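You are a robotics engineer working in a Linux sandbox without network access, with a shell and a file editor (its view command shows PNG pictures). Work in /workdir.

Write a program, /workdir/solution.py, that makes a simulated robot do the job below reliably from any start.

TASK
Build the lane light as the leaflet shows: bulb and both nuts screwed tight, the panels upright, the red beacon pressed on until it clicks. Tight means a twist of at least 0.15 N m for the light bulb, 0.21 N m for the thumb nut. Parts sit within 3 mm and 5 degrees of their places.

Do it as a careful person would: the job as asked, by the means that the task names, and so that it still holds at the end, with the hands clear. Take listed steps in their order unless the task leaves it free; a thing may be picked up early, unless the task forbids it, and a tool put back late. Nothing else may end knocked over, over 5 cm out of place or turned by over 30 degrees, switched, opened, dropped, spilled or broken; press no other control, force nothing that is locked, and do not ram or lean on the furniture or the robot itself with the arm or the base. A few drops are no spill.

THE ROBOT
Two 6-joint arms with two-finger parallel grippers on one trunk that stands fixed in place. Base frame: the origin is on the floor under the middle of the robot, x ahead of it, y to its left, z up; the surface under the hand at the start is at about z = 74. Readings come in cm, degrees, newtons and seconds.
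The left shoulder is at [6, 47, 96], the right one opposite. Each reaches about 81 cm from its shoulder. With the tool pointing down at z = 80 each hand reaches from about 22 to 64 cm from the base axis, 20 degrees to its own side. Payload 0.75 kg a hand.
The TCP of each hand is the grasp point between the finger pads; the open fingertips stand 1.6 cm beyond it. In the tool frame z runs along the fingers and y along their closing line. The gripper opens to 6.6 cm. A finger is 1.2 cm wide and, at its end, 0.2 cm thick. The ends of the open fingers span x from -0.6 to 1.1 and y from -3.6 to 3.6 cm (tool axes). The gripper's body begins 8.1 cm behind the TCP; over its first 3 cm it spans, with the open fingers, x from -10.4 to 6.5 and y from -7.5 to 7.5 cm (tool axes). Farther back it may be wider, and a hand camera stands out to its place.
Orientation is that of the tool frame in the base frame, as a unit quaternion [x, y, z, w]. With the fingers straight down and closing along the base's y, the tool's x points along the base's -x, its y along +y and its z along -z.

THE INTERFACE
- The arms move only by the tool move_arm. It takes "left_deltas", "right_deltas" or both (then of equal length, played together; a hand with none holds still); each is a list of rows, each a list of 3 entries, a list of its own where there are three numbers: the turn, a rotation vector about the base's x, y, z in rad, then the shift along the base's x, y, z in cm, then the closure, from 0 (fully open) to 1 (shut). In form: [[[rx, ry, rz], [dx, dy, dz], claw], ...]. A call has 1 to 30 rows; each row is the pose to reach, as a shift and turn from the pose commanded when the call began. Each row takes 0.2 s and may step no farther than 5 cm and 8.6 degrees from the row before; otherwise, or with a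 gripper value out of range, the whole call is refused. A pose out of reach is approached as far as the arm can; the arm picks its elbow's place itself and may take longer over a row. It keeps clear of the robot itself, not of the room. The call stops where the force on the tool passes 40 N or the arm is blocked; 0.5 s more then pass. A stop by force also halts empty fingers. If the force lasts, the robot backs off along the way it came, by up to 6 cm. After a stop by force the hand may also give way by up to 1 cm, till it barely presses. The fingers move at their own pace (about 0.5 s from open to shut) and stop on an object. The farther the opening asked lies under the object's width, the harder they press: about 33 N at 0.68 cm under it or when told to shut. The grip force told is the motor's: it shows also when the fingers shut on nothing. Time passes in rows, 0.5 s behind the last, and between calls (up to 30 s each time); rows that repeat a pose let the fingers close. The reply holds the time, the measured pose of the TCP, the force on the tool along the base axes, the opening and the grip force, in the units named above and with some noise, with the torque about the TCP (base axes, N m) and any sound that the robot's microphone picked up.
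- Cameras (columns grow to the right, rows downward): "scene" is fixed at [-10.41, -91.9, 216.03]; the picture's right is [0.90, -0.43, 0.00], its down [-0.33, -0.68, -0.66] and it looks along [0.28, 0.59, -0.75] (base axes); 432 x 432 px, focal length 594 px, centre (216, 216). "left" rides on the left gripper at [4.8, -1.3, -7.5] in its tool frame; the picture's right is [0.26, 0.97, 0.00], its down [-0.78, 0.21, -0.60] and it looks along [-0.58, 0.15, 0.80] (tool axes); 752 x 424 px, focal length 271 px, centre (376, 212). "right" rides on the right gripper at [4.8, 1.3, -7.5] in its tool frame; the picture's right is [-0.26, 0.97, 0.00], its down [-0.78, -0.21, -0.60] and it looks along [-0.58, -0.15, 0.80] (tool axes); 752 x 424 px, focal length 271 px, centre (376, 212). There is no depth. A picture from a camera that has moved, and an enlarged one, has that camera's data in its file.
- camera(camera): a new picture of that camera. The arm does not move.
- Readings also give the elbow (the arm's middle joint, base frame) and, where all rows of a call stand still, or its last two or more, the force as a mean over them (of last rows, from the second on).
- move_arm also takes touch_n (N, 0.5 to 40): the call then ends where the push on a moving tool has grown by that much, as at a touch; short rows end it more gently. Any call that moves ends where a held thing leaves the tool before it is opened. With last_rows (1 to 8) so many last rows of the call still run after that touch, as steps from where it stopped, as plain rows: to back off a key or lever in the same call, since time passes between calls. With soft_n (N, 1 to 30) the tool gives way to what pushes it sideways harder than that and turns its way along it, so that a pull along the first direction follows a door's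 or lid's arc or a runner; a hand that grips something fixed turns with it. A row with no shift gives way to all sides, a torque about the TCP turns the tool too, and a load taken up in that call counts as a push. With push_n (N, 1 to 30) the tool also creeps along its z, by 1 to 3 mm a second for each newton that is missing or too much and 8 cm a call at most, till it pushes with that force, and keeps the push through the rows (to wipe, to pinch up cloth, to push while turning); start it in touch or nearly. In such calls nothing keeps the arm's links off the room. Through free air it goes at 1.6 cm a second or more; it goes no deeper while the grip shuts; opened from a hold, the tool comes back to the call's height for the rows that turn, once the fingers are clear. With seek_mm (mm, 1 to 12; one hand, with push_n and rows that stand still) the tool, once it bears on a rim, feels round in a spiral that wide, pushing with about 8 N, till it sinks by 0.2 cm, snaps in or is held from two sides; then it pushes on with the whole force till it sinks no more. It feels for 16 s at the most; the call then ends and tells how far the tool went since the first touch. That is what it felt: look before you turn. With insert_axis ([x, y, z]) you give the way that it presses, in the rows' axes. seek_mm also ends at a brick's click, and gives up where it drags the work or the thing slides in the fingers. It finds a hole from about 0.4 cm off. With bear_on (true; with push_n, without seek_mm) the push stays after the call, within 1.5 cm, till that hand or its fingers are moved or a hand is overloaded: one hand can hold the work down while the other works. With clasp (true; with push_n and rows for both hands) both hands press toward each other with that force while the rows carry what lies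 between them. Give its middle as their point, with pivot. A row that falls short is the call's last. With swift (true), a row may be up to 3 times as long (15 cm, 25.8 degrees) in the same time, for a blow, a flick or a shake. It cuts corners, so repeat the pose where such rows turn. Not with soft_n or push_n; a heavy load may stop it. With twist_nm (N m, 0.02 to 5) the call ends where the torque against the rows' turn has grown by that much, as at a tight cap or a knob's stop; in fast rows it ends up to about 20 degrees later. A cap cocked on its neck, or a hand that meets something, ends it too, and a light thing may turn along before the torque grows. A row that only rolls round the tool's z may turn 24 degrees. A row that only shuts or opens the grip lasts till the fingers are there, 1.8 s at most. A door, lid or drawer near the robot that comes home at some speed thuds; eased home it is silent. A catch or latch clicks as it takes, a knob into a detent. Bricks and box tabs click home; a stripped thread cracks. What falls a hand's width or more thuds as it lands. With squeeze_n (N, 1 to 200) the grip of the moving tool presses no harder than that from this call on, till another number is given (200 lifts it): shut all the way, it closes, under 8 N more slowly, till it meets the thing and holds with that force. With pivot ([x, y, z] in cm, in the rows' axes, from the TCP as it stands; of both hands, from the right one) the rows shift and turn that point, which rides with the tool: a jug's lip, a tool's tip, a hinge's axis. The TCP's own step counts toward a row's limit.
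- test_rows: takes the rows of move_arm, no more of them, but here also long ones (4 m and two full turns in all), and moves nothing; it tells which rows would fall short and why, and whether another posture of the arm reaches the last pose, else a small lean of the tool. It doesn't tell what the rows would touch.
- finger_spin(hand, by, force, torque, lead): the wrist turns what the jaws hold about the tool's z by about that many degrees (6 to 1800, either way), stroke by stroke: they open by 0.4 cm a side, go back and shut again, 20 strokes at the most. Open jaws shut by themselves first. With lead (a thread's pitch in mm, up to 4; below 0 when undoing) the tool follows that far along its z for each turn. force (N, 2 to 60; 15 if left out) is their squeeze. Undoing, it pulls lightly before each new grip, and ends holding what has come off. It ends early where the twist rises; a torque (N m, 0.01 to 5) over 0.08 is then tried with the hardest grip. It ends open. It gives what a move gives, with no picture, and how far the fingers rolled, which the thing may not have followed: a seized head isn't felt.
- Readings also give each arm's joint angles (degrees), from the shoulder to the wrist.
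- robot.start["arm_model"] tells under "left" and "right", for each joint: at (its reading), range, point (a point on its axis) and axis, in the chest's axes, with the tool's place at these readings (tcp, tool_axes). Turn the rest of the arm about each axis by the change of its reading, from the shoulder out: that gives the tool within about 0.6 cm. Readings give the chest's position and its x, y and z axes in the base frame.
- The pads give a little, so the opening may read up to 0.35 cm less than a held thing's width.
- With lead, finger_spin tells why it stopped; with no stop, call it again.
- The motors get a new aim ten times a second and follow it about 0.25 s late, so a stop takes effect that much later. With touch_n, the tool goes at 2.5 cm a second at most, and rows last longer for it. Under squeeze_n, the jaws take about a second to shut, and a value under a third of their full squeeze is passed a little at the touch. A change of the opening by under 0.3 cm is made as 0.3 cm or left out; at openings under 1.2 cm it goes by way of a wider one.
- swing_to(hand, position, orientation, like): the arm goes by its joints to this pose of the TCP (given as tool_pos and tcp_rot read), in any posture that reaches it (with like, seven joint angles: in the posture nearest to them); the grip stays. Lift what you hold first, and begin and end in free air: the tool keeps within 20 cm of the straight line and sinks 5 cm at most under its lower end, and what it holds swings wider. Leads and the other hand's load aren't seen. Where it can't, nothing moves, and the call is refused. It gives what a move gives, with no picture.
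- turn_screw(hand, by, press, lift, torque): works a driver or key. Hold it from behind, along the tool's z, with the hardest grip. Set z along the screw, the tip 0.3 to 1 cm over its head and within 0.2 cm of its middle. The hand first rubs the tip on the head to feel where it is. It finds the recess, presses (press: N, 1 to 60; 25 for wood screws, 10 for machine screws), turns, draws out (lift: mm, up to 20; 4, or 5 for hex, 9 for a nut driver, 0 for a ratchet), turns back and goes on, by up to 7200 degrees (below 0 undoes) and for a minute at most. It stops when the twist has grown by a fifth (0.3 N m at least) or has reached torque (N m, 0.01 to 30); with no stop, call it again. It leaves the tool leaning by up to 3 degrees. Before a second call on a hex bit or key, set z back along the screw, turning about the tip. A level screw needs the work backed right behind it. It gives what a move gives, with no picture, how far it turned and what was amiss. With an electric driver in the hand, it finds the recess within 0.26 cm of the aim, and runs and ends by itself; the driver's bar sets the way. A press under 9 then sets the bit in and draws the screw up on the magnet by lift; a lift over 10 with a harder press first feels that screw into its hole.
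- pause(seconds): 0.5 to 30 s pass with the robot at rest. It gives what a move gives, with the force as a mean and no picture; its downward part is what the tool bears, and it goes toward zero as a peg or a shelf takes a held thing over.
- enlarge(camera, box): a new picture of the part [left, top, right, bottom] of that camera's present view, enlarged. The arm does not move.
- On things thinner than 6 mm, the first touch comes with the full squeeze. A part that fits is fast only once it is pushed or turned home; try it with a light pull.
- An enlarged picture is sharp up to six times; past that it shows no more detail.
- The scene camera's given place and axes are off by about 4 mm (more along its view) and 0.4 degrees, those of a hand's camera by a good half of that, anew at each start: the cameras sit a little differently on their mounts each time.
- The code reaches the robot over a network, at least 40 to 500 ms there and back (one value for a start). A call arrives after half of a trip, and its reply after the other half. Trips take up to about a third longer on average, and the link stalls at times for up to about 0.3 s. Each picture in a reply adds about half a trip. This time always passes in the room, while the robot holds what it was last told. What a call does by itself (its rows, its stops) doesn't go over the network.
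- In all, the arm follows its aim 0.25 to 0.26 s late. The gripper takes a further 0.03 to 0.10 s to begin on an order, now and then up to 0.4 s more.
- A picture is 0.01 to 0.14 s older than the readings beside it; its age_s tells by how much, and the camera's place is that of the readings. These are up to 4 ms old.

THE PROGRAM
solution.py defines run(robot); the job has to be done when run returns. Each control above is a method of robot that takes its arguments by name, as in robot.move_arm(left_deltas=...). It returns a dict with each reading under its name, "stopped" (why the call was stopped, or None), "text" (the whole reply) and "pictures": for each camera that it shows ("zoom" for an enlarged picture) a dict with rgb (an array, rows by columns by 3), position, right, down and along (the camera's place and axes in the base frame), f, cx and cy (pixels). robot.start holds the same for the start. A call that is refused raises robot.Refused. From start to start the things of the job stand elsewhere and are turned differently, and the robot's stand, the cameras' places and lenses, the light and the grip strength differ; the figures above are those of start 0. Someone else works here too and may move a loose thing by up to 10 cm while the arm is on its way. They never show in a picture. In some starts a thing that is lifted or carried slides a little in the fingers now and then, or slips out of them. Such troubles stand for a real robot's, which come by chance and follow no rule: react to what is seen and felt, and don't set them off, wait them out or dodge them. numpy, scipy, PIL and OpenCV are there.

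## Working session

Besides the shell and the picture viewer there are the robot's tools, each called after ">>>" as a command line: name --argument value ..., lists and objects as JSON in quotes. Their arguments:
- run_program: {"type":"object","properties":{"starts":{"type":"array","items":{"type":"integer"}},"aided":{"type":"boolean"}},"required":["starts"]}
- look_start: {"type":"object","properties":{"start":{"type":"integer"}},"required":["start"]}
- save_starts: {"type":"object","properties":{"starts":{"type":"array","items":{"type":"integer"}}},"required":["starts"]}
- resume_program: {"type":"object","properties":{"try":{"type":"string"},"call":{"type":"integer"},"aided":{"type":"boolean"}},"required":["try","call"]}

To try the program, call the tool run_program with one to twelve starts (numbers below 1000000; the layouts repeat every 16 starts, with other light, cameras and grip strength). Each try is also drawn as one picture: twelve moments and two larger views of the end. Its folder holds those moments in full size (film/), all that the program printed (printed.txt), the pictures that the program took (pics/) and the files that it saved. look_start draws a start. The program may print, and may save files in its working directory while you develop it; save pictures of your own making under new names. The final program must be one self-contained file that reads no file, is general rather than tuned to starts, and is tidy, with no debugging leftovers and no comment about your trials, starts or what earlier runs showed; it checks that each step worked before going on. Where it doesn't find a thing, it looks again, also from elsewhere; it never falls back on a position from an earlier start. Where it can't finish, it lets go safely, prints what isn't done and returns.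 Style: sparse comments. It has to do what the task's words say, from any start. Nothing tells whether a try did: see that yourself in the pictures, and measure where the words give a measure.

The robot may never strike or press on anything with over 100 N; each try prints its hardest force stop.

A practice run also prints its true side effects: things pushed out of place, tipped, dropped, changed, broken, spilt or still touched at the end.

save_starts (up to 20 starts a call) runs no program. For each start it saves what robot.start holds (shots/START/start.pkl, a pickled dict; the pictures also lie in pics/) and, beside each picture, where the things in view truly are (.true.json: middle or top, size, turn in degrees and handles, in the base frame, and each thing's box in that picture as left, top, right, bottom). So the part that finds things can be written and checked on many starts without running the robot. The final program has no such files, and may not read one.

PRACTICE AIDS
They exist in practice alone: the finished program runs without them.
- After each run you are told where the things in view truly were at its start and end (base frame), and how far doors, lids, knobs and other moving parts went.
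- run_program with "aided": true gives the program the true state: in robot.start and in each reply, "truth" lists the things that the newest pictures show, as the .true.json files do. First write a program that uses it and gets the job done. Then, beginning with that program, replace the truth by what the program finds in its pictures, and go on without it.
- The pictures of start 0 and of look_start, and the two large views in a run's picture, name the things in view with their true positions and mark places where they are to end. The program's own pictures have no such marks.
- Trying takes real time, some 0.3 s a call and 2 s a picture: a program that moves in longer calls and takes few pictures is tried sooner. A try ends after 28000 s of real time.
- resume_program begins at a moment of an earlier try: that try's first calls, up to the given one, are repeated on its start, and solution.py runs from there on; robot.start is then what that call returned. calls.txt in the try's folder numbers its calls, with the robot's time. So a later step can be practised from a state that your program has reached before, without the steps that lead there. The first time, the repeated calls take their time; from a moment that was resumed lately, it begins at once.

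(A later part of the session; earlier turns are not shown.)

```bash
cd /workdir && cat src/a_geom.py src/b_shape.py src/c_parts.py
```

```text
import copy
import functools
import itertools

import cv2
import numpy as np
from scipy.spatial import ConvexHull
from scipy.spatial.transform import Rotation

TABLE = 74.0
UP = np.array([0.0, 0.0, 1.0])
DOWN = np.diag([-1.0, 1.0, -1.0])
rad, deg, norm = np.radians, np.degrees, np.linalg.norm


# ---------------------------------------------------------------- geometry

def unit(v):
    v = np.asarray(v, float)
    return v / np.maximum(norm(v, axis=-1, keepdims=True), 1e-12)


def rot(v):
    return cv2.Rodrigues(np.asarray(v, float).reshape(3))[0]


def rotvec(R):
    return Rotation.from_matrix(R).as_rotvec()


def rot_x(degrees):
    return rot([rad(degrees), 0, 0])


def rot_y(degrees):
    return rot([0, rad(degrees), 0])


def rot_z(degrees):
    return rot([0, 0, rad(degrees)])


def pose(p=(0, 0, 0), R=None):
    T = np.eye(4)
    T[:3, 3] = p
    if R is not None:
        T[:3, :3] = R
    return T


def flat(x, y, yaw=0.0, z=TABLE):
    return pose((x, y, z), rot_z(yaw))


def inv(T):
    return pose(-T[:3, :3].T @ T[:3, 3], T[:3, :3].T)


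def apply(T, P):
    return np.asarray(P, float) @ T[:3, :3].T + T[:3, 3]


def shifted(T, d):
    return pose(T[:3, 3] + d, T[:3, :3])


def raised(T, h):
    return shifted(T, UP * h)


def turned(T, v, about):
    R = rot(v)
    return pose(about + R @ (T[:3, 3] - about), R @ T[:3, :3])


def nudged(T, x):
    return pose(T[:3, 3] + x[:3], rot(x[3:6]) @ T[:3, :3])


def between(A, B):
    """Shift and turn, in the outer axes, that take pose A to pose B."""
    return np.r_[B[:3, 3] - A[:3, 3], rotvec(B[:3, :3] @ A[:3, :3].T)]


def yaw_of(T):
    return deg(np.arctan2(T[1, 0] - T[0, 1], T[0, 0] + T[1, 1]))


def lean_of(T):
    return deg(np.arccos(np.clip(T[2, 2], -1, 1)))


def wrap(a, period=360.0):
    return (a + period / 2) % period - period / 2


def skew(v):
    return np.array([[0, -v[2], v[1]], [v[2], 0, -v[0]], [-v[1], v[0], 0]])


def lever(d):
    """Carries a small shift and turn over to a point that lies d farther on."""
    return np.block([[np.eye(3), -skew(d)], [np.zeros((3, 3)), np.eye(3)]])


def twice(R):
    return np.kron(np.eye(2), R)


def spread(shift, turn):
    """Covariance of a pose from standard deviations in cm and degrees."""
    return np.diag(np.r_[np.ones(3) * shift, np.ones(3) * rad(turn)] ** 2)
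from a_geom import *


# ---------------------------------------------------------------- shapes

NOTHING, BLUE, GREEN, RED, BRASS, WOOD, WHITE, METAL, DARK, FINGER, GLARE = range(11)


class Shape:
    """A part made of boxes, turned profiles, balls and convex hulls, in its own frame."""

    def __init__(self, boxes=(), turned=(), balls=(), hulls=(), vague=None, glossy=False, detail=99.0):
        self.lo = np.array([b[0] for b in boxes], float).reshape(-1, 3)
        self.hi = np.array([b[1] for b in boxes], float).reshape(-1, 3)
        self.box_paint = np.array([b[2] for b in boxes], int)
        self.bands = np.array([(*xy, *a[:2], *b[:2], b[2]) for xy, profile in turned
                               for a, b in zip(profile, profile[1:])], float).reshape(-1, 7)
        self.balls = balls
        self.hulls = [(ConvexHull(corners), paint) for corners, paint in hulls]
        self.vague, self.glossy, self.detail = vague, glossy, detail
        ends = list(zip(self.lo, self.hi))
        for (x, y), profile in turned:
            r, z = max(p[0] for p in profile), [p[1] for p in profile]
            ends.append(((x - r, y - r, min(z)), (x + r, y + r, max(z))))
        ends += [(np.array(c) - r, np.array(c) + r) for c, r, _ in balls]
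        ends += [(hull.min_bound, hull.max_bound) for hull, _ in self.hulls]
        ends = np.array(ends, float)
        self.middles, self.halves = ends.mean(1), (ends[:, 1] - ends[:, 0]) / 2
        self.corners = np.array(list(itertools.product(*zip(ends.min((0, 1)), ends.max((0, 1))))))
        self.middle = self.corners.mean(0)
        self.radius = norm(self.corners[0] - self.middle)

    def cast(self, eye, rays):
        """Distance to, and paint of, the first surface that each ray meets."""
        depths, paints = [np.full((len(rays), 1), 1e4)], [[NOTHING]]
        rays = np.where(np.abs(rays) < 1e-9, 1e-9, rays)
        if len(self.lo):
            a, b = (self.lo - eye) / rays[:, None], (self.hi - eye) / rays[:, None]
            near, far = np.minimum(a, b).max(2), np.maximum(a, b).min(2)
            depths.append(np.where((near < far) & (near > 0), near, np.inf))
            paints.append(self.box_paint)
        if len(self.bands):
            x, y, r0, z0, r1, z1, paint = self.bands.T
            ex, ey, (dx, dy, dz) = eye[0] - x, eye[1] - y, rays.T[:, :, None]
            level = np.abs(z1 - z0) < 1e-6
            t = (z0 - eye[2]) / dz
            ring = (np.hypot(ex + t * dx, ey + t * dy) - r0) / np.where(level, r1 - r0, 1)
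            best = np.where(level & (ring >= 0) & (ring <= 1) & (t > 0), t, np.inf)
            height = np.where(level, 1, z1 - z0)
            slope = (r1 - r0) / height
            r_eye = r0 + slope * (eye[2] - z0)
            a = dx * dx + dy * dy - (slope * dz) ** 2 + 1e-12
            b = ex * dx + ey * dy - r_eye * slope * dz
            disc = b * b - a * (ex * ex + ey * ey - r_eye ** 2)
            for sign in (-1, 1):
                t = (-b + sign * np.sqrt(np.maximum(disc, 0))) / a
                part = (eye[2] + t * dz - z0) / height
                best = np.where(~level & (disc > 0) & (part >= 0) & (part <= 1) & (t > 0) & (t < best), t, best)
            depths.append(best)
            paints.append(paint)
        for centre, radius, paint in self.balls:
            b = rays @ (np.array(centre) - eye)
            disc = b * b - norm(np.array(centre) - eye) ** 2 + radius ** 2
            depths.append(np.where((disc > 0) & (b > 0), b - np.sqrt(np.abs(disc)), np.inf)[:, None])
            paints.append([paint])
        for hull, paint in self.hulls:
            rate = rays @ hull.equations[:, :3].T + 1e-12
            t = -(hull.equations @ np.r_[eye, 1]) / rate
            near, far = np.where(rate < 0, t, -np.inf).max(1), np.where(rate > 0, t, np.inf).min(1)
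            depths.append(np.where((near < far) & (near > 0), near, np.inf)[:, None])
            paints.append([paint])
        depths = np.hstack(depths)
        depth, paint = depths.min(1), np.concatenate(paints).astype(int)[depths.argmin(1)]
        if self.glossy:
            on_face = np.abs(np.abs(eye[1] + depth * rays[:, 1]) - self.hi[0, 1]) < 1e-6
            paint[on_face & (np.abs(rays[:, 1]) < 0.25)] = GLARE
        return depth, paint

    def outline(self, eye, step):
        """Points and tangents of all edges and contours, `step` radians apart as seen from eye."""
        points, tangents = [], []

        def line(a, b):
            n = int(np.clip(norm(unit(a - eye) - unit(b - eye)) / step, 2, 90))
            points.append(a + np.outer((np.arange(n) + 0.5) / n, b - a))
            tangents.append(np.tile(unit(b - a), (n, 1)))

        def circle(centre, radius, e1, e2):
            n = int(np.clip(6.3 * radius / norm(centre - eye) / step, 14, 120))
            angle = (np.arange(n)[:, None] + 0.3) * 2 * np.pi / n
            points.append(centre + radius * (np.cos(angle) * e1 + np.sin(angle) * e2))
            tangents.append(np.cos(angle) * e2 - np.sin(angle) * e1)

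        for ends in zip(self.lo, self.hi):
            for axis, i, j in itertools.product(range(3), (0, 1), (0, 1)):
                a = ends[0].copy()
                a[axis - 1], a[axis - 2] = ends[i][axis - 1], ends[j][axis - 2]
                b = a.copy()
                b[axis] = ends[1][axis]
                line(a, b)
        for hull, _ in self.hulls:
            facing = hull.equations @ np.r_[eye, 1] > 0
            for face, corner in zip(*np.nonzero(facing[:, None] & ~facing[hull.neighbors])):
                line(*hull.points[np.delete(hull.simplices[face], corner)])
        rims = {(x, y, r, z) for x, y, r0, z0, r1, z1, _ in self.bands for r, z in ((r0, z0), (r1, z1)) if r > 0}
        for x, y, r, z in sorted(rims):
            circle(np.array([x, y, z]), r, *np.eye(3)[:2])
        for x, y, r0, z0, r1, z1, _ in self.bands:
            if abs(z1 - z0) > 0.25:
                r_eye = r0 + (r1 - r0) * (eye[2] - z0) / (z1 - z0)
                off = np.hypot(eye[0] - x, eye[1] - y)
                for side in (-1, 1) if abs(r_eye) < off else ():
                    angle = np.arctan2(eye[1] - y, eye[0] - x) + side * np.arccos(r_eye / off)
                    c, s = np.cos(angle), np.sin(angle)
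                    line(np.array([x + r0 * c, y + r0 * s, z0]), np.array([x + r1 * c, y + r1 * s, z1]))
        for centre, radius, _ in self.balls:
            sight = np.array(centre) - eye
            k = radius ** 2 / (sight @ sight)
            e1 = unit(np.cross(sight, [0.31, 0.57, 0.76]))
            circle(centre - k * sight, radius * np.sqrt(1 - k), e1, np.cross(unit(sight), e1))
        points, tangents = np.vstack(points), np.vstack(tangents)
        keep = ~self.vague(points) if self.vague else slice(None)
        return points[keep], tangents[keep]


def solids(bodies):
    """Centres, axes and half sizes of the boxes round (shape, pose) pairs."""
    return (np.vstack([apply(T, shape.middles) for shape, T in bodies]),
            np.vstack([np.tile(T[:3, :3].T, (len(shape.middles), 1, 1)) for shape, T in bodies]),
            np.vstack([shape.halves for shape, T in bodies]))


def clearance(a, b, enough=4.0):
    """Least gap between two sets of boxes, by their separating axes."""
    offset = b[0] - a[0][:, None]
    outside = np.maximum(np.abs(np.einsum("mkx,nmx->nmk", b[1], offset)) - b[2], 0)
    i, j = np.nonzero(norm(outside, axis=2) < norm(a[2], axis=1)[:, None] + enough)
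    if not len(i):
        return enough
    axes = np.hstack([a[1][i], b[1][j], np.cross(a[1][i][:, :, None], b[1][j][:, None]).reshape(-1, 9, 3)])
    gaps = np.abs(np.einsum("pkx,px->pk", axes, offset[i, j]))
    for boxes, k in ((a, i), (b, j)):
        gaps -= (np.abs(axes @ boxes[1][k].transpose(0, 2, 1)) * boxes[2][k][:, None]).sum(2)
    length = norm(axes, axis=2)
    return min(enough, np.where(length > 1e-3, gaps / (length + 1e-9), -1e3).max(1).min())
from b_shape import *


# ---------------------------------------------------------------- the kit and the robot

PLATE, POST_TOP, STUD_TOP, SOCKET_TOP = 3.0, 11.0, 12.65, 2.45
ROOF_TOP, KNOB_TOP = POST_TOP + 0.6, POST_TOP + 2.4
PANEL_HEIGHT = 10.9
STUDS = [(-5.5, 8.5), (5.5, -8.5)]
SLOTS = [pose((0, y, 0.5), rot_x(2.7)) for y in (-6.75, -2.25, 2.25, 6.75)]
GLOBE = 5.55
JAWS = 6.6
TIP = np.array([0.35, 0.0, 1.63])


def slab(half_x, half_y, bottom, top, paint, x=0.0, y=0.0):
    return (x - half_x, y - half_y, bottom), (x + half_x, y + half_y, top), paint


def chamfered(P):
    on_top = (P[:, 2] > POST_TOP - 0.3) & (P[:, 2] < POST_TOP + 0.01)
    return on_top & (np.abs(P[:, 0]) < 6) & (np.abs(P[:, 1]) < 9) | (P[:, 2] < -0.55)


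class Kind:
    """A sort of part: its shape, its look, how it rests on the table and where it is gripped."""

    def __init__(self, name, shape, paint, period, patch=(0, 0, 0, 0), rest=pose(), width=0.0, grip=0.0, depth=0.0, steepest=66):
        self.name, self.shape, self.paint, self.period, self.rest = name, shape, paint, period, rest
        self.anchor, self.size = np.array(patch[:3], float), patch[3]
        self.width, self.grip, self.depth, self.steepest = width, grip, depth, steepest

    def resting(self, x, y, yaw):
        return flat(x, y, yaw) @ self.rest

    def settled(self, T):
        """The resting pose that is nearest to T."""
        return self.resting(*T[:2, 3], yaw_of(T) if self.rest[2, 2] > 0.9 else deg(np.arctan2(T[1, 2], T[0, 2])))


def panel(name, half, paint):
    shape = Shape([slab(half, 0.2, 0, PANEL_HEIGHT, paint)], glossy=True)
    return Kind(name, shape, paint, 180, width=0.4, grip=PANEL_HEIGHT - 1.3, depth=1.0)


LAMP = Kind("base", Shape(
    [slab(6.2, 9.2, -0.8, 0, BLUE), slab(3.8, 12.5, -PLATE, 0.4 - PLATE, METAL)] +
    [slab(1.0, 1.0, 0, POST_TOP, BLUE, x, y) for x in (-5.2, 5.2) for y in (-8.2, 8.2)],
    [((0, 0), [(1.97, 0), (1.97, SOCKET_TOP, WHITE), (1.345, SOCKET_TOP, WHITE), (1.345, 0.4, DARK), (0, 0.4, DARK)])] +
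    [(xy, [(0.3, POST_TOP), (0.3, STUD_TOP - 0.1, METAL), (0.2, STUD_TOP, METAL), (0, STUD_TOP, METAL)]) for xy in STUDS],
    vague=chamfered), BLUE, 180, (0, 0, 1, 8), pose(UP * PLATE))
ROOF = Kind("roof", Shape(
    [slab(6.7, 9.7, 0, 0.6, BLUE)],
    [((0, 0), [(1.785, 0.6), (1.785, 2.2, WHITE), (1.585, 2.4, WHITE), (0, 2.4, WHITE)])] +
    [(xy, [(0.395, 0.605), (0, 0.605, DARK)]) for xy in STUDS]), BLUE, 180, (0, 0, 0.5, 7.5), width=3.55, grip=1.65, depth=0.65)
BULB = Kind("bulb", Shape(
    turned=[((0, 0), [(0, -GLOBE), (0.85, -GLOBE, METAL), (1.29, -5.09, METAL), (1.29, -3.3, METAL), (1.31, -3.29, WHITE),
                      (1.425, -2.35, WHITE), (1.875, -1.25, WHITE)])],
    balls=[((0, 0, 0), 2.25, WHITE)]), WHITE, 0, (0, 0, 0, 2.25), pose(UP * 2.25, rot_y(79)), width=4.5, depth=0.8)
NUT = Kind("thumb nut", Shape(
    turned=[((0, 0), [(0.32, 0.4), (1.38, 0.4, BRASS), (1.38, 1.5, BRASS), (0.32, 1.5, BRASS), (0.32, 0.4, DARK)])]),
    BRASS, 0, (0, 0, 1, 1.3), width=2.75, grip=1.05, depth=0.55, steepest=42)
BEACON = Kind("beacon", Shape(
    turned=[((0, 0), [(2.4, 0), (2.4, 3.05, RED), (2.08, 4.08, RED), (1.4, 4.6, RED), (0, 4.9, RED)])], detail=8),
    RED, 0, (0, 0, 2.3, 2.4), width=4.8, grip=1.9, depth=0.9)
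HOLDER = Kind("bulb holder", Shape(
    [slab(3, 3, 0, 0.3, WOOD)],
    [((0, 0), [(2.4, 0.3), (2.4, 1.98, WOOD), (1.4, 1.98, WOOD), (1.4, 0.31, DARK), (0, 0.31, DARK)])]), WOOD, 90, (0, 0, 0.8, 3))
SIDE, NUMBER = panel("side panel", 4.65, GREEN), panel("number panel", 7.65, WHITE)
PANELS = [SIDE, SIDE, NUMBER, NUMBER]
LEAFLET = Kind("leaflet", Shape([slab(0.2, 21, 0, 29.7, WHITE, x=0.2)]), WHITE, 360, rest=pose(R=rot_y(20)))
RACK = Kind("panel rack", Shape([slab(6, 8.75, 0, 2, METAL)]), GREEN, 360)
FULL_RACK = Kind("panel rack", Shape(
    [slab(6, 8.75, 0, 2, METAL)], hulls=[(apply(T, kind.shape.corners), kind.paint) for kind, T in zip(PANELS, SLOTS)]),
    GREEN, 360, (0, -4.8, 6.7, 4.5))

HAND = Shape([((-2.7, -7.6, -10.1), (2.5, 7.6, -7.0), FINGER), ((-4.2, -2.2, -13.5), (1.8, 2.2, -10), FINGER),
              ((-11.2, -3, -13.6), (-4.2, 3, -9.6), FINGER), ((2.5, -2.4, -9.3), (6.4, 2.4, -6.7), FINGER)])
WRIST = Shape([((-3.8, -2.9, -22), (1.9, 2.9, -13.3), FINGER)])
UPPER_ARM, FOREARM = Shape([slab(4, 3.8, -3, 33, FINGER)]), Shape([slab(3.4, 2.9, -3, 31.8, FINGER)])


def finger_boxes(gap):
    steps = [(1.63, 0.9, -0.35, 1.0, 0.45), (0.9, -0.3, -0.8, 1.25, 1.0), (-0.3, -2, -1.4, 1.6, 1.8), (-2, -8.1, -2.2, 2.8, 2.6)]
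    return Shape([((x0, min(ys), z0), (x1, max(ys), z1), FINGER) for z1, z0, x0, x1, thick in steps
                  for ys in ((gap / 2, gap / 2 + thick), (-gap / 2, -gap / 2 - thick))])


def finger_hulls(gap, paint=FINGER, grow=0.0):
    inner, outer = 0.53 - grow / 2, 2.56 + grow
    tip = [(x, y, TIP[2] + grow) for x in (0.87 + grow, -0.13 - grow) for y in (-grow / 2, 0.16 + grow)]
    tip += [(x, y, -3.7) for x in (1.91 + grow, -2.05 - grow) for y in (inner, outer)]
    knuckle = [(x + grow * np.sign(x), y, z) for y in (inner, outer)
               for x, z in ((1.85, -3.6), (2.5, -4.8), (2.8, -5.4), (2.4, -8), (-2.2, -8), (-1.6, -3.6))]
    return Shape(hulls=[((np.array(c) + [0, gap / 2, 0]) * [1, side, 1], paint) for c in (tip, knuckle) for side in (-1, 1)],
                 vague=lambda P: P[:, 2] < -2.2)


def within(across, height, lean, yaw):
    return np.r_[across, across, height, rad([lean, lean, yaw])]


class Thread:
    """How a part is screwed on: its pitch in cm, the fingers' squeeze in N, and the twist in N m at which it is tight."""

    def __init__(self, pitch, squeeze, twist):
        self.pitch, self.squeeze, self.twist = pitch, squeeze, twist


class Seat:
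    """A place for a part on a target (or on the table). The part enters `mouth` above its home, and rests `rest` above it."""

    def __init__(self, target, home, mouth=0.0, rest=0.0, tip=((0, 0, 0),), tolerance=within(0.3, 0.3, 2, 3)):
        self.target, self.home, self.mouth, self.rest = target, home, mouth, rest
        self.tip, self.tolerance = np.array(tip, float), tolerance

    def at(self, height=0.0):
        return raised(self.target.pose @ self.home if self.target else self.home, height)

    def holds(self, thing):
        return thing.parent is self.target and norm((thing.T - self.home)[:3, 3] * [1, 1, 0.2]) < 1

    def bears(self, thing, rest):
        """Whether a part stands upright in this seat, no higher than `rest`."""
        T = inv(self.home) @ thing.T
        return self.holds(thing) and norm(T[:2, 3]) < 0.45 and T[2, 3] < rest + 0.25 and lean_of(T) < 5

    def early(self, rest):
        """The same seat, for a part that is let go higher up and slides home."""
        return Seat(self.target, self.home, self.mouth, rest, self.tip, self.tolerance)


def slot(kind, target, home, mouth):
    half = kind.shape.halves[0, 0]
    return Seat(target, home, mouth, 0, [(-half, 0, 0), (half, 0, 0)], within(0.1, 0.3, 1, 0.6))
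```

```bash
cd /workdir && cat src/d_vision.py src/e_kin.py src/f_belief.py
```

```text
from c_parts import *


# ---------------------------------------------------------------- pictures

GAMMA = 2.2
BLEED = 0.28
HUES = {BLUE: 0, GREEN: 1, RED: 2, BRASS: 3, WOOD: 3, DARK: 4}


def hues(rgb):
    """How blue, green, red, yellow and dark each white-balanced colour is."""
    r, g, b = np.moveaxis(rgb, -1, 0)
    return np.stack([(b - np.maximum(r, 0.8 * g)) / (b + r + 14), (g - np.maximum(r, 0.9 * b)) / (g + r + 14),
                     (r - np.maximum(g, b)) / (r + g + 14), (0.5 * (r + g) - b) / (0.5 * (r + g) + b + 14),
                     -0.6 * np.log(r + g + b + 30)], -1)


def painted(rgb, paint):
    blue, green, red, yellow, dark = np.moveaxis(hues(rgb), -1, 0)
    return {BLUE: blue > 0.2, GREEN: green > 0.1, RED: (red > 0.25) & (rgb[..., 1] < 1.5 * rgb[..., 2] + 10),
            BRASS: (yellow > 0.24) & (red < 0.2), WOOD: (yellow > 0.12) & (yellow < 0.4) & (red > 0.05) & (red < 0.25),
            WHITE: (np.ptp(rgb, axis=-1) < 0.25 * rgb.mean(-1)) & (rgb.mean(-1) > 60)}[paint]


def balance(rgb):
    """Channel gains that make the table a neutral grey."""
    pixels = rgb[::3, ::3].reshape(-1, 3).astype(float) + 1
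    light = pixels.mean(1)
    plain = (np.ptp(pixels, axis=1) < 0.3 * light) & (light > 0.55 * np.percentile(light, 90))
    grey = np.median(pixels[plain] if plain.sum() > 50 else pixels, axis=0)
    return grey.mean() / grey


class Picture:
    def __init__(self, data, gains):
        rgb = data["rgb"] * gains
        rgb *= 140 / (np.percentile(rgb[::3, ::3].max(2), 80) + 1)
        self.linear = cv2.GaussianBlur((rgb / 128).astype(np.float32) ** GAMMA, (0, 0), 0.7)
        self.f, self.centre = float(data["f"]), np.array([data["cx"], data["cy"]], float)
        self.size = np.array(self.linear.shape[1::-1])
        axes = np.array([data["right"], data["down"], data["along"]], float).T
        self.told = pose(data["position"], Rotation.from_matrix(axes).as_matrix())

    def shrunk(self, k):
        small, k = copy.copy(self), int(max(1, k))
        small.f, small.centre, small.size = self.f / k, self.centre / k, self.size // k
        small.linear = cv2.resize(self.linear[:small.size[1] * k, :small.size[0] * k], small.size.tolist(),
                                  interpolation=cv2.INTER_AREA)
        return small

    def pixel(self, P):
        return self.centre + self.f * P[..., :2] / np.maximum(P[..., 2:], 0.1)

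    def ray(self, uv):
        xy = (np.asarray(uv, float) - self.centre) / self.f
        return unit(np.concatenate([xy, np.ones_like(xy[..., :1])], -1))

    def within(self, uv, margin=0):
        return ((uv > margin) & (uv < self.size - margin)).all(-1)

    def colour(self, uv):
        grid = (uv - 0.5).astype(np.float32).reshape(len(uv), -1, 2)
        linear = cv2.remap(self.linear, grid, None, cv2.INTER_LINEAR, borderMode=cv2.BORDER_REPLICATE)
        return 128 * linear.reshape(uv.shape[:-1] + (3,)) ** (1 / GAMMA)

    @property
    def rgb(self):
        return 128 * self.linear ** (1 / GAMMA)


def cast(bodies, rays):
    """First hit of camera rays among (shape, pose in the camera) pairs: distance, paint, index."""
    depth, paint, owner = np.full(len(rays), 1e4), np.full(len(rays), NOTHING), np.full(len(rays), -1)
    for n, (shape, T) in enumerate(bodies):
        middle = apply(T, shape.middle)
        near = np.nonzero(middle @ middle - np.maximum(rays @ middle, 0) ** 2 < shape.radius ** 2)[0]
        if len(near):
            d, p = shape.cast(inv(T)[:3, 3], rays[near] @ T[:3, :3])
            first = d < depth[near]
            depth[near[first]], paint[near[first]], owner[near[first]] = d[first], p[first], n
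    return depth, paint, owner


class Edges:
    """The edges of one part that a picture should show, with the paints on their two sides."""

    def __init__(self, picture, shape, T, others=(), spacing=5.0, clear=3.0):
        self.picture = picture
        points, tangents = shape.outline(inv(T)[:3, 3], spacing / picture.f)
        P = apply(T, points)
        uv = picture.pixel(P)
        along = picture.pixel(apply(T, points + 0.01 * tangents)) - uv
        keep = picture.within(uv, 4) & (P[:, 2] > 2) & (norm(along, axis=1) > 0.0012 * picture.f / norm(P, axis=1))
        points, P, uv, normal = points[keep], P[keep], uv[keep], unit(along[keep])[:, ::-1] * [1, -1]
        bodies = [(shape, T), *others]
        sides = np.array([-clear, -0.3, 0.3, clear])
        probes = picture.ray(uv + sides[:, None, None] * normal).reshape(-1, 3)
        depth, paint, owner = (a.reshape(4, -1) for a in cast(bodies, probes))
        far = norm(P, axis=1)
        own = ((owner[1:3] == 0) & (depth[1:3] < far + 1.5)).any(0)
        keep = own & (paint[1] != paint[2]) & (paint[0] != paint[3]) & (paint != FINGER).all(0)
        keep &= (cast(bodies, unit(P))[0] > far - 0.25) & ((owner[1:3] == 0) & (paint[1:3] != GLARE)).any(0)
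        self.points, self.normal, self.paints = points[keep], normal[keep], paint[1:3, keep].T
        self.wanted = np.zeros((len(self.points), 5))
        for paint, channel in HUES.items():
            self.wanted[:, channel] += 1.0 * (self.paints[:, 1] == paint) - (self.paints[:, 0] == paint)
        self.tinted = np.abs(self.wanted).sum(1) > 0

    def strength(self, uv, offsets):
        """How well the picture shows each edge (0 to 1) when it is moved by these pixel offsets."""
        at = uv[:, None] + offsets
        a, b = (self.picture.colour(at + s * self.normal[:, None]) for s in (-2.5, 2.5))
        tint = np.einsum("nok,nk->no", hues(b) - hues(a), self.wanted) / 0.35
        light = np.abs(np.log((b.sum(-1) + 30) / (a.sum(-1) + 30))) / 0.2
        return np.where(self.tinted[:, None], np.clip(tint, 0, 1), 0.6 * np.clip(light, 0, 1)) * self.picture.within(at)

    def search(self, T, reach):
        """The three likeliest places of each edge along its normal, and their weights."""
        self.uv = self.picture.pixel(apply(T, self.points))
        steps = np.arange(-int(reach) - 4, int(reach) + 5.0)
        profile = self.picture.colour(self.uv[:, None] + steps[:, None] * self.normal[:, None])
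        linear = (profile / 128) ** GAMMA
        slope = norm(linear[:, 2:] - linear[:, :-2], axis=2)
        left, mid, right = slope[:, 1:-3], slope[:, 2:-2], slope[:, 3:-1]
        tint = hues(profile)
        tint = np.einsum("nok,nk->no", tint[:, 6:] + tint[:, 5:-1] - tint[:, :-6] - tint[:, 1:-5], self.wanted) / 2
        light = norm(profile[:, 4:-2] - profile[:, 2:-4], axis=2) / (norm(profile[:, 3:-3], axis=2) + 25)
        score = np.where(self.tinted[:, None], np.clip((tint - 0.1) / 0.25, 0, 1) * np.clip(light / 0.06, 0, 1),
                         0.7 * np.clip((light - 0.022) / 0.06, 0, 1))
        score = score * (mid >= left) * (mid > right) * (1 + 0.05 * light)
        offset = steps[3:-3] + np.clip(0.5 * (left - right) / np.minimum(left + right - 2 * mid, -1e-6), -0.5, 0.5)
        offset -= BLEED * self.wanted[:, :4].sum(1, keepdims=True)
        best = np.argsort(-score, axis=1)[:, :3]
        self.found, self.score = np.take_along_axis(offset, best, 1), np.take_along_axis(score, best, 1)

    def misfit(self, T, scale):
        """Residuals in pixels, robust weights, and the Jacobian for a nudge of T."""
        P = apply(T, self.points)
        error = ((self.picture.pixel(P) - self.uv) * self.normal).sum(1)[:, None] - self.found
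        weight = self.score / (1 + (error / scale) ** 2) ** 2
        pick = np.arange(len(P)), weight.argmax(1)
        grad = np.c_[self.normal, -(self.normal * P[:, :2]).sum(1) / P[:, 2]] * self.picture.f / P[:, 2:]
        return error[pick], weight[pick], np.c_[grad, np.cross(P - T[:3, 3], grad)]


class Fit:
    def __init__(self, T, info=np.zeros((6, 6)), count=0, shown=0, surprise=0.0):
        self.T, self.info, self.count, self.shown, self.surprise = T, info, count, shown, surprise
        self.share, self.merit = count / max(shown, 1), count - 0.5 * shown - 0.3 * surprise
        self.good = self.share > 0.6 and count >= 14 and surprise < 40


def fit(picture, shape, T, mean, prior, others, reaches):
    """Pose of a part in the camera, starting from T; `prior` is the information matrix about `mean`."""
    for reach in reaches:
        edges = Edges(picture, shape, T, others, spacing=7.0 if reach > 5 else 5.0)
        if len(edges.points) < 5:
            return Fit(T)
        edges.search(T, reach)
        for shrink in (0.7, 0.55, 0.45, 0.4, 0.4):
            error, weight, J = edges.misfit(T, reach * shrink)
            weight = weight / (0.6 * reach) ** 2
            info = (J.T * weight) @ J
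            T = nudged(T, -np.linalg.solve(info + prior, (J.T * weight) @ error + prior @ between(mean, T)))
    good, offset = (np.abs(error) < 1.3) & (weight > 0.01), between(mean, T)
    return Fit(T, info, int(good.sum()), len(good), offset @ prior @ offset)


def slide(picture, shape, T, others, reach, tries=3):
    """Scores and pixel offsets, of up to `reach`, at which the part's edges match best."""
    edges = Edges(picture, shape, T, others, spacing=8.0)
    if len(edges.points) < 6:
        return []
    grid = np.arange(-(reach // 2), reach // 2 + 1) * 2.0
    offsets = np.stack(np.meshgrid(grid, grid), -1).reshape(-1, 2)
    score, found = edges.strength(picture.pixel(apply(T, edges.points)), offsets).mean(0), []
    for _ in range(tries):
        if score.max() > 0:
            found.append((score.max(), offsets[score.argmax()]))
            score[norm(offsets - found[-1][1], axis=1) < 5] = -1
    return found


def locate(picture, shape, T, S, others):
    """The best fit of a part that is expected at T with covariance S, from several beginnings."""
    middle, prior = apply(T, shape.middle), np.linalg.inv(S)
    far = norm(middle)
    picture = picture.shrunk(picture.f / far / shape.detail)
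    across = np.eye(3) - np.outer(middle, middle) / far ** 2
    doubt = max(np.trace(across @ (L @ S @ L.T)[:3, :3]) for L in map(lever, shape.corners @ T[:3, :3].T)) ** 0.5
    reach, starts = 2.5 * doubt * picture.f / far, [T]
    if reach > 7:
        small = picture.shrunk(min(reach / 14, picture.f * shape.radius / far / 30))
        uv = small.pixel(middle)
        for _, offset in slide(small, shape, T, others, min(reach * small.f / picture.f, 50)):
            starts.append(turned(T, np.cross(small.ray(uv), small.ray(uv + offset)), np.zeros(3)))
        starts = [fit(small, shape, start, T, prior, others, (9, 5)).T for start in starts]
    best = max((fit(picture, shape, start, T, prior, others, (6, 4, 2.5)) for start in starts), key=lambda f: f.merit)
    rng = np.random.default_rng(0)
    for _ in range(10):
        if not 0.3 < best.share < 0.93:
            break
        jolt = np.linalg.cholesky(np.linalg.inv(prior / 2 + best.info / (5 * best.count))) @ rng.normal(size=6)
        best = max(best, fit(picture, shape, nudged(best.T, jolt), T, prior, others, (10, 6, 4, 2.5)), key=lambda f: f.merit)
    return best


def coated(picture, kind, T, others):
    """The share of a part's visible surface that has its paint; all of it where little is visible."""
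    shape = kind.shape
    rays = unit(apply(T, shape.middle) + shape.radius * np.random.default_rng(0).uniform(-1, 1, (1500, 3)))
    _, paint, owner = cast([(shape, T), *others], rays)
    uv = picture.pixel(rays[(owner == 0) & (paint == kind.paint)])
    uv, whole = uv[picture.within(uv)], (cast([(shape, T)], rays)[1] == kind.paint).sum()
    return painted(picture.colour(uv), kind.paint).mean() if len(uv) > 0.3 * whole else 1.0
from d_vision import *


# ---------------------------------------------------------------- kinematics

JOINTS = [0, 1, 3, 4, 5, 6]
LONGEST = 59.9


class Chain:
    """Forward and inverse kinematics of one arm, with angles in degrees."""

    def __init__(self, model, chest):
        at = np.array(model["at"])[JOINTS]
        self.limits = np.array(model["range"])[JOINTS]
        self.axes = unit(np.array(model["axis"])[JOINTS])
        self.points = np.array(model["point"])[JOINTS] + chest
        self.tool = pose(np.array(model["tcp"]) + chest, Rotation.from_matrix(np.array(model["tool_axes"]).T).as_matrix())
        self.tool, self.axes, self.points = self.frames(-at)
        self.axes = np.round(self.axes)
        self.tool[:3, :3] = np.round(self.tool[:3, :3])
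        self.shoulder = self.points[1]
        self.points[:, 1] = self.tool[1, 3] = self.shoulder[1]
        self.points[0, 0] = self.shoulder[0]
        self.points[[3, 5], 0] = self.tool[0, 3] = self.points[4, 0]
        self.upper, self.fore = (self.points[b] - self.points[a] for a, b in ((1, 2), (2, 4)))
        self.hand = norm(self.tool[:3, 3] - self.points[4])

    def frames(self, q):
        """The tool's pose, and each joint's axis and a point on it."""
        R, p, axes, points = np.eye(3), np.zeros(3), [], []
        for axis, point, angle in zip(self.axes, self.points, rad(q)):
            axes.append(R @ axis)
            points.append(R @ point + p)
            R = R @ rot(axis * angle)
            p = points[-1] - R @ point
        return pose(p, R) @ self.tool, np.array(axes), np.array(points)

    def forward(self, q):
        return self.frames(q)[0]

    def jacobian(self, q, point):
        _, axes, points = self.frames(q)
        return rad(np.hstack([np.cross(axes, point - points), axes]).T)

    def weight(self, q):
        """Gravity's torque on each joint, in N m."""
        T, axes, points = self.frames(q)
        masses = [(points[[1, 2]].mean(0), 0.8, 2), (points[[2, 4]].mean(0), 0.75, 4),
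                  (0.55 * points[4] + 0.45 * T[:3, 3] - 0.8 * T[:3, 0], 0.85, 6)]
        return sum(-0.0981 * kg * np.cross(axes, p - points)[:, 2] * (np.arange(6) < n) for p, kg, n in masses)

    def solve(self, T):
        """Elbow-up joint angles for one tool pose or a stack of them, and the degrees left to the nearest limit."""
        wrist = T[..., :3, 3] - self.hand * T[..., :3, 2] - self.shoulder
        d, a, b = norm(wrist, axis=-1), norm(self.upper), norm(self.fore)
        heading = np.arctan2(wrist[..., 1], wrist[..., 0])
        rise = np.arcsin(wrist[..., 2] / d) + np.arccos(np.clip((a * a + d * d - b * b) / (2 * a * d), -1, 1))
        bend = np.pi - np.arccos(np.clip((a * a + b * b - d * d) / (2 * a * b), -1, 1))
        shoulder = np.arctan2(self.upper[2], self.upper[0]) - rise
        pitch = np.arctan2(self.fore[2], self.fore[0]) - (rise - bend)
        R = Rotation.from_euler("ZY", np.stack([heading, pitch], -1).reshape(-1, 2)).inv().as_matrix()
        R = R.reshape(T[..., :3, :3].shape) @ T[..., :3, :3]
        s = self.axes[0, 2]
        q = deg(np.stack([s * heading, shoulder, pitch - shoulder, s * np.arctan2(R[..., 1, 2], R[..., 0, 2]),
                          np.arccos(np.clip(R[..., 2, 2], -1, 1)), s * np.arctan2(R[..., 2, 1], -R[..., 2, 0])], -1))
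        room = np.minimum(q - self.limits[:, 0], self.limits[:, 1] - q).min(-1) - 4
        return q, np.minimum.reduce([room, q[..., 4] - 15, 8 * (LONGEST - d), 3 * (d - 22)])

    def links(self, q):
        T, axes, points = self.frames(q)
        bodies = [(HAND, T), (WRIST, turned(T, -rad(q[5]) * axes[5], points[5]))]
        for shape, a, b in ((UPPER_ARM, 1, 2), (FOREARM, 2, 4)):
            z = unit(points[b] - points[a])
            bodies.append((shape, pose(points[a], np.array([np.cross(axes[1], z), axes[1], z]).T)))
        return bodies
from e_kin import *


# ---------------------------------------------------------------- belief

class Belief:
    """An extended Kalman filter over the errors of all poses, cameras and joint readings."""

    def __init__(self):
        self.P, self.members = np.zeros((0, 0)), []

    def enrol(self, member, covariance):
        n = len(self.P)
        self.P = np.pad(self.P, (0, len(covariance)))
        self.P[n:, n:] = covariance
        self.members.append(member)
        return slice(n, len(self.P))

    def update(self, J, S, offset, info):
        PJ = self.P @ J.T
        step = PJ @ np.linalg.solve(S, offset)
        self.P -= PJ @ np.linalg.solve(np.eye(6) + info @ S, info) @ PJ.T
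        self.P = (self.P + self.P.T) / 2
        for member in self.members:
            member.absorb(step[member.slot])


class Body:
    """An uncertain pose, in the base frame or in that of a parent."""

    def __init__(self, belief, parent=None, T=pose(), covariance=np.zeros((6, 6))):
        self.belief, self.parent, self.T = belief, parent, T
        self.slot = belief.enrol(self, covariance)

    def absorb(self, step):
        self.T = nudged(self.T, step)

    def put(self, parent, T, covariance):
        self.parent, self.T, P = parent, T, self.belief.P
        P[self.slot] = 0
        P[:, self.slot] = 0
        P[self.slot, self.slot] = covariance

    def loosen(self, covariance):
        self.belief.P[self.slot, self.slot] += covariance

    @property
    def pose(self):
        return self.parent.pose @ self.T if self.parent else self.T

    def jacobian(self):
        above = self.parent.pose if self.parent else pose()
        J = np.zeros((6, len(self.belief.P)))
        J[:, self.slot] = twice(above[:3, :3])
        return J + lever(above[:3, :3] @ self.T[:3, 3]) @ self.parent.jacobian() if self.parent else J


def relative(a, b):
    """Pose of b in the frame of a, and its Jacobian for the filter."""
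    A, B = a.pose, b.pose
    return inv(A) @ B, twice(A[:3, :3].T) @ (b.jacobian() - lever(B[:3, 3] - A[:3, 3]) @ a.jacobian())


def on_table(shift, yaw):
    return spread([shift, shift, 0.02], [0.15, 0.15, yaw])


class Thing(Body):
    def __init__(self, belief, kind):
        super().__init__(belief)
        self.kind, self.known, self.fitted = kind, False, False

    def absorb(self, step):
        spin = self.T[:3, 2] * (self.T[:3, 2] @ step[3:]) * (self.kind.period == 0)
        super().absorb(step - np.r_[0, 0, 0, spin])

    def lay(self, T, shift=0.5, yaw=5.0):
        self.put(None, T, on_table(shift, yaw))
        self.known = True

    @property
    def carried(self):
        return getattr(self.parent, "held", None) is self

    def give(self, amount):
        """The covariance of the ways in which it can have moved, where it is."""
        if self.parent is None:
            return on_table(0.3 * amount, 2.5 * amount)
        if not self.carried:
            return spread(0.1 * amount, amount)
        covariance, arm = spread(np.array([0.15, 0.02, 0.15]) * amount, np.array([0.4, 2.5, 0.4]) * amount), self.T[:3, 3] - TIP + UP * self.kind.depth
        covariance[3:, 3:] += np.outer(self.T[:3, 2], self.T[:3, 2]) * rad(1.5 * amount * (self.kind not in PANELS)) ** 2
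        return lever(arm) @ covariance @ lever(arm).T


class Eye(Body):
    def __init__(self, belief, name, data, arm=None):
        self.name, self.arm, self.gains = name, arm, balance(data["rgb"])
        self.plain = Picture(data, self.gains)
        self.mount = inv(arm.pose) @ self.plain.told if arm else self.plain.told
        super().__init__(belief, arm, self.mount, spread(0.22, 0.22) if arm else spread(0.6, 0.4))
```

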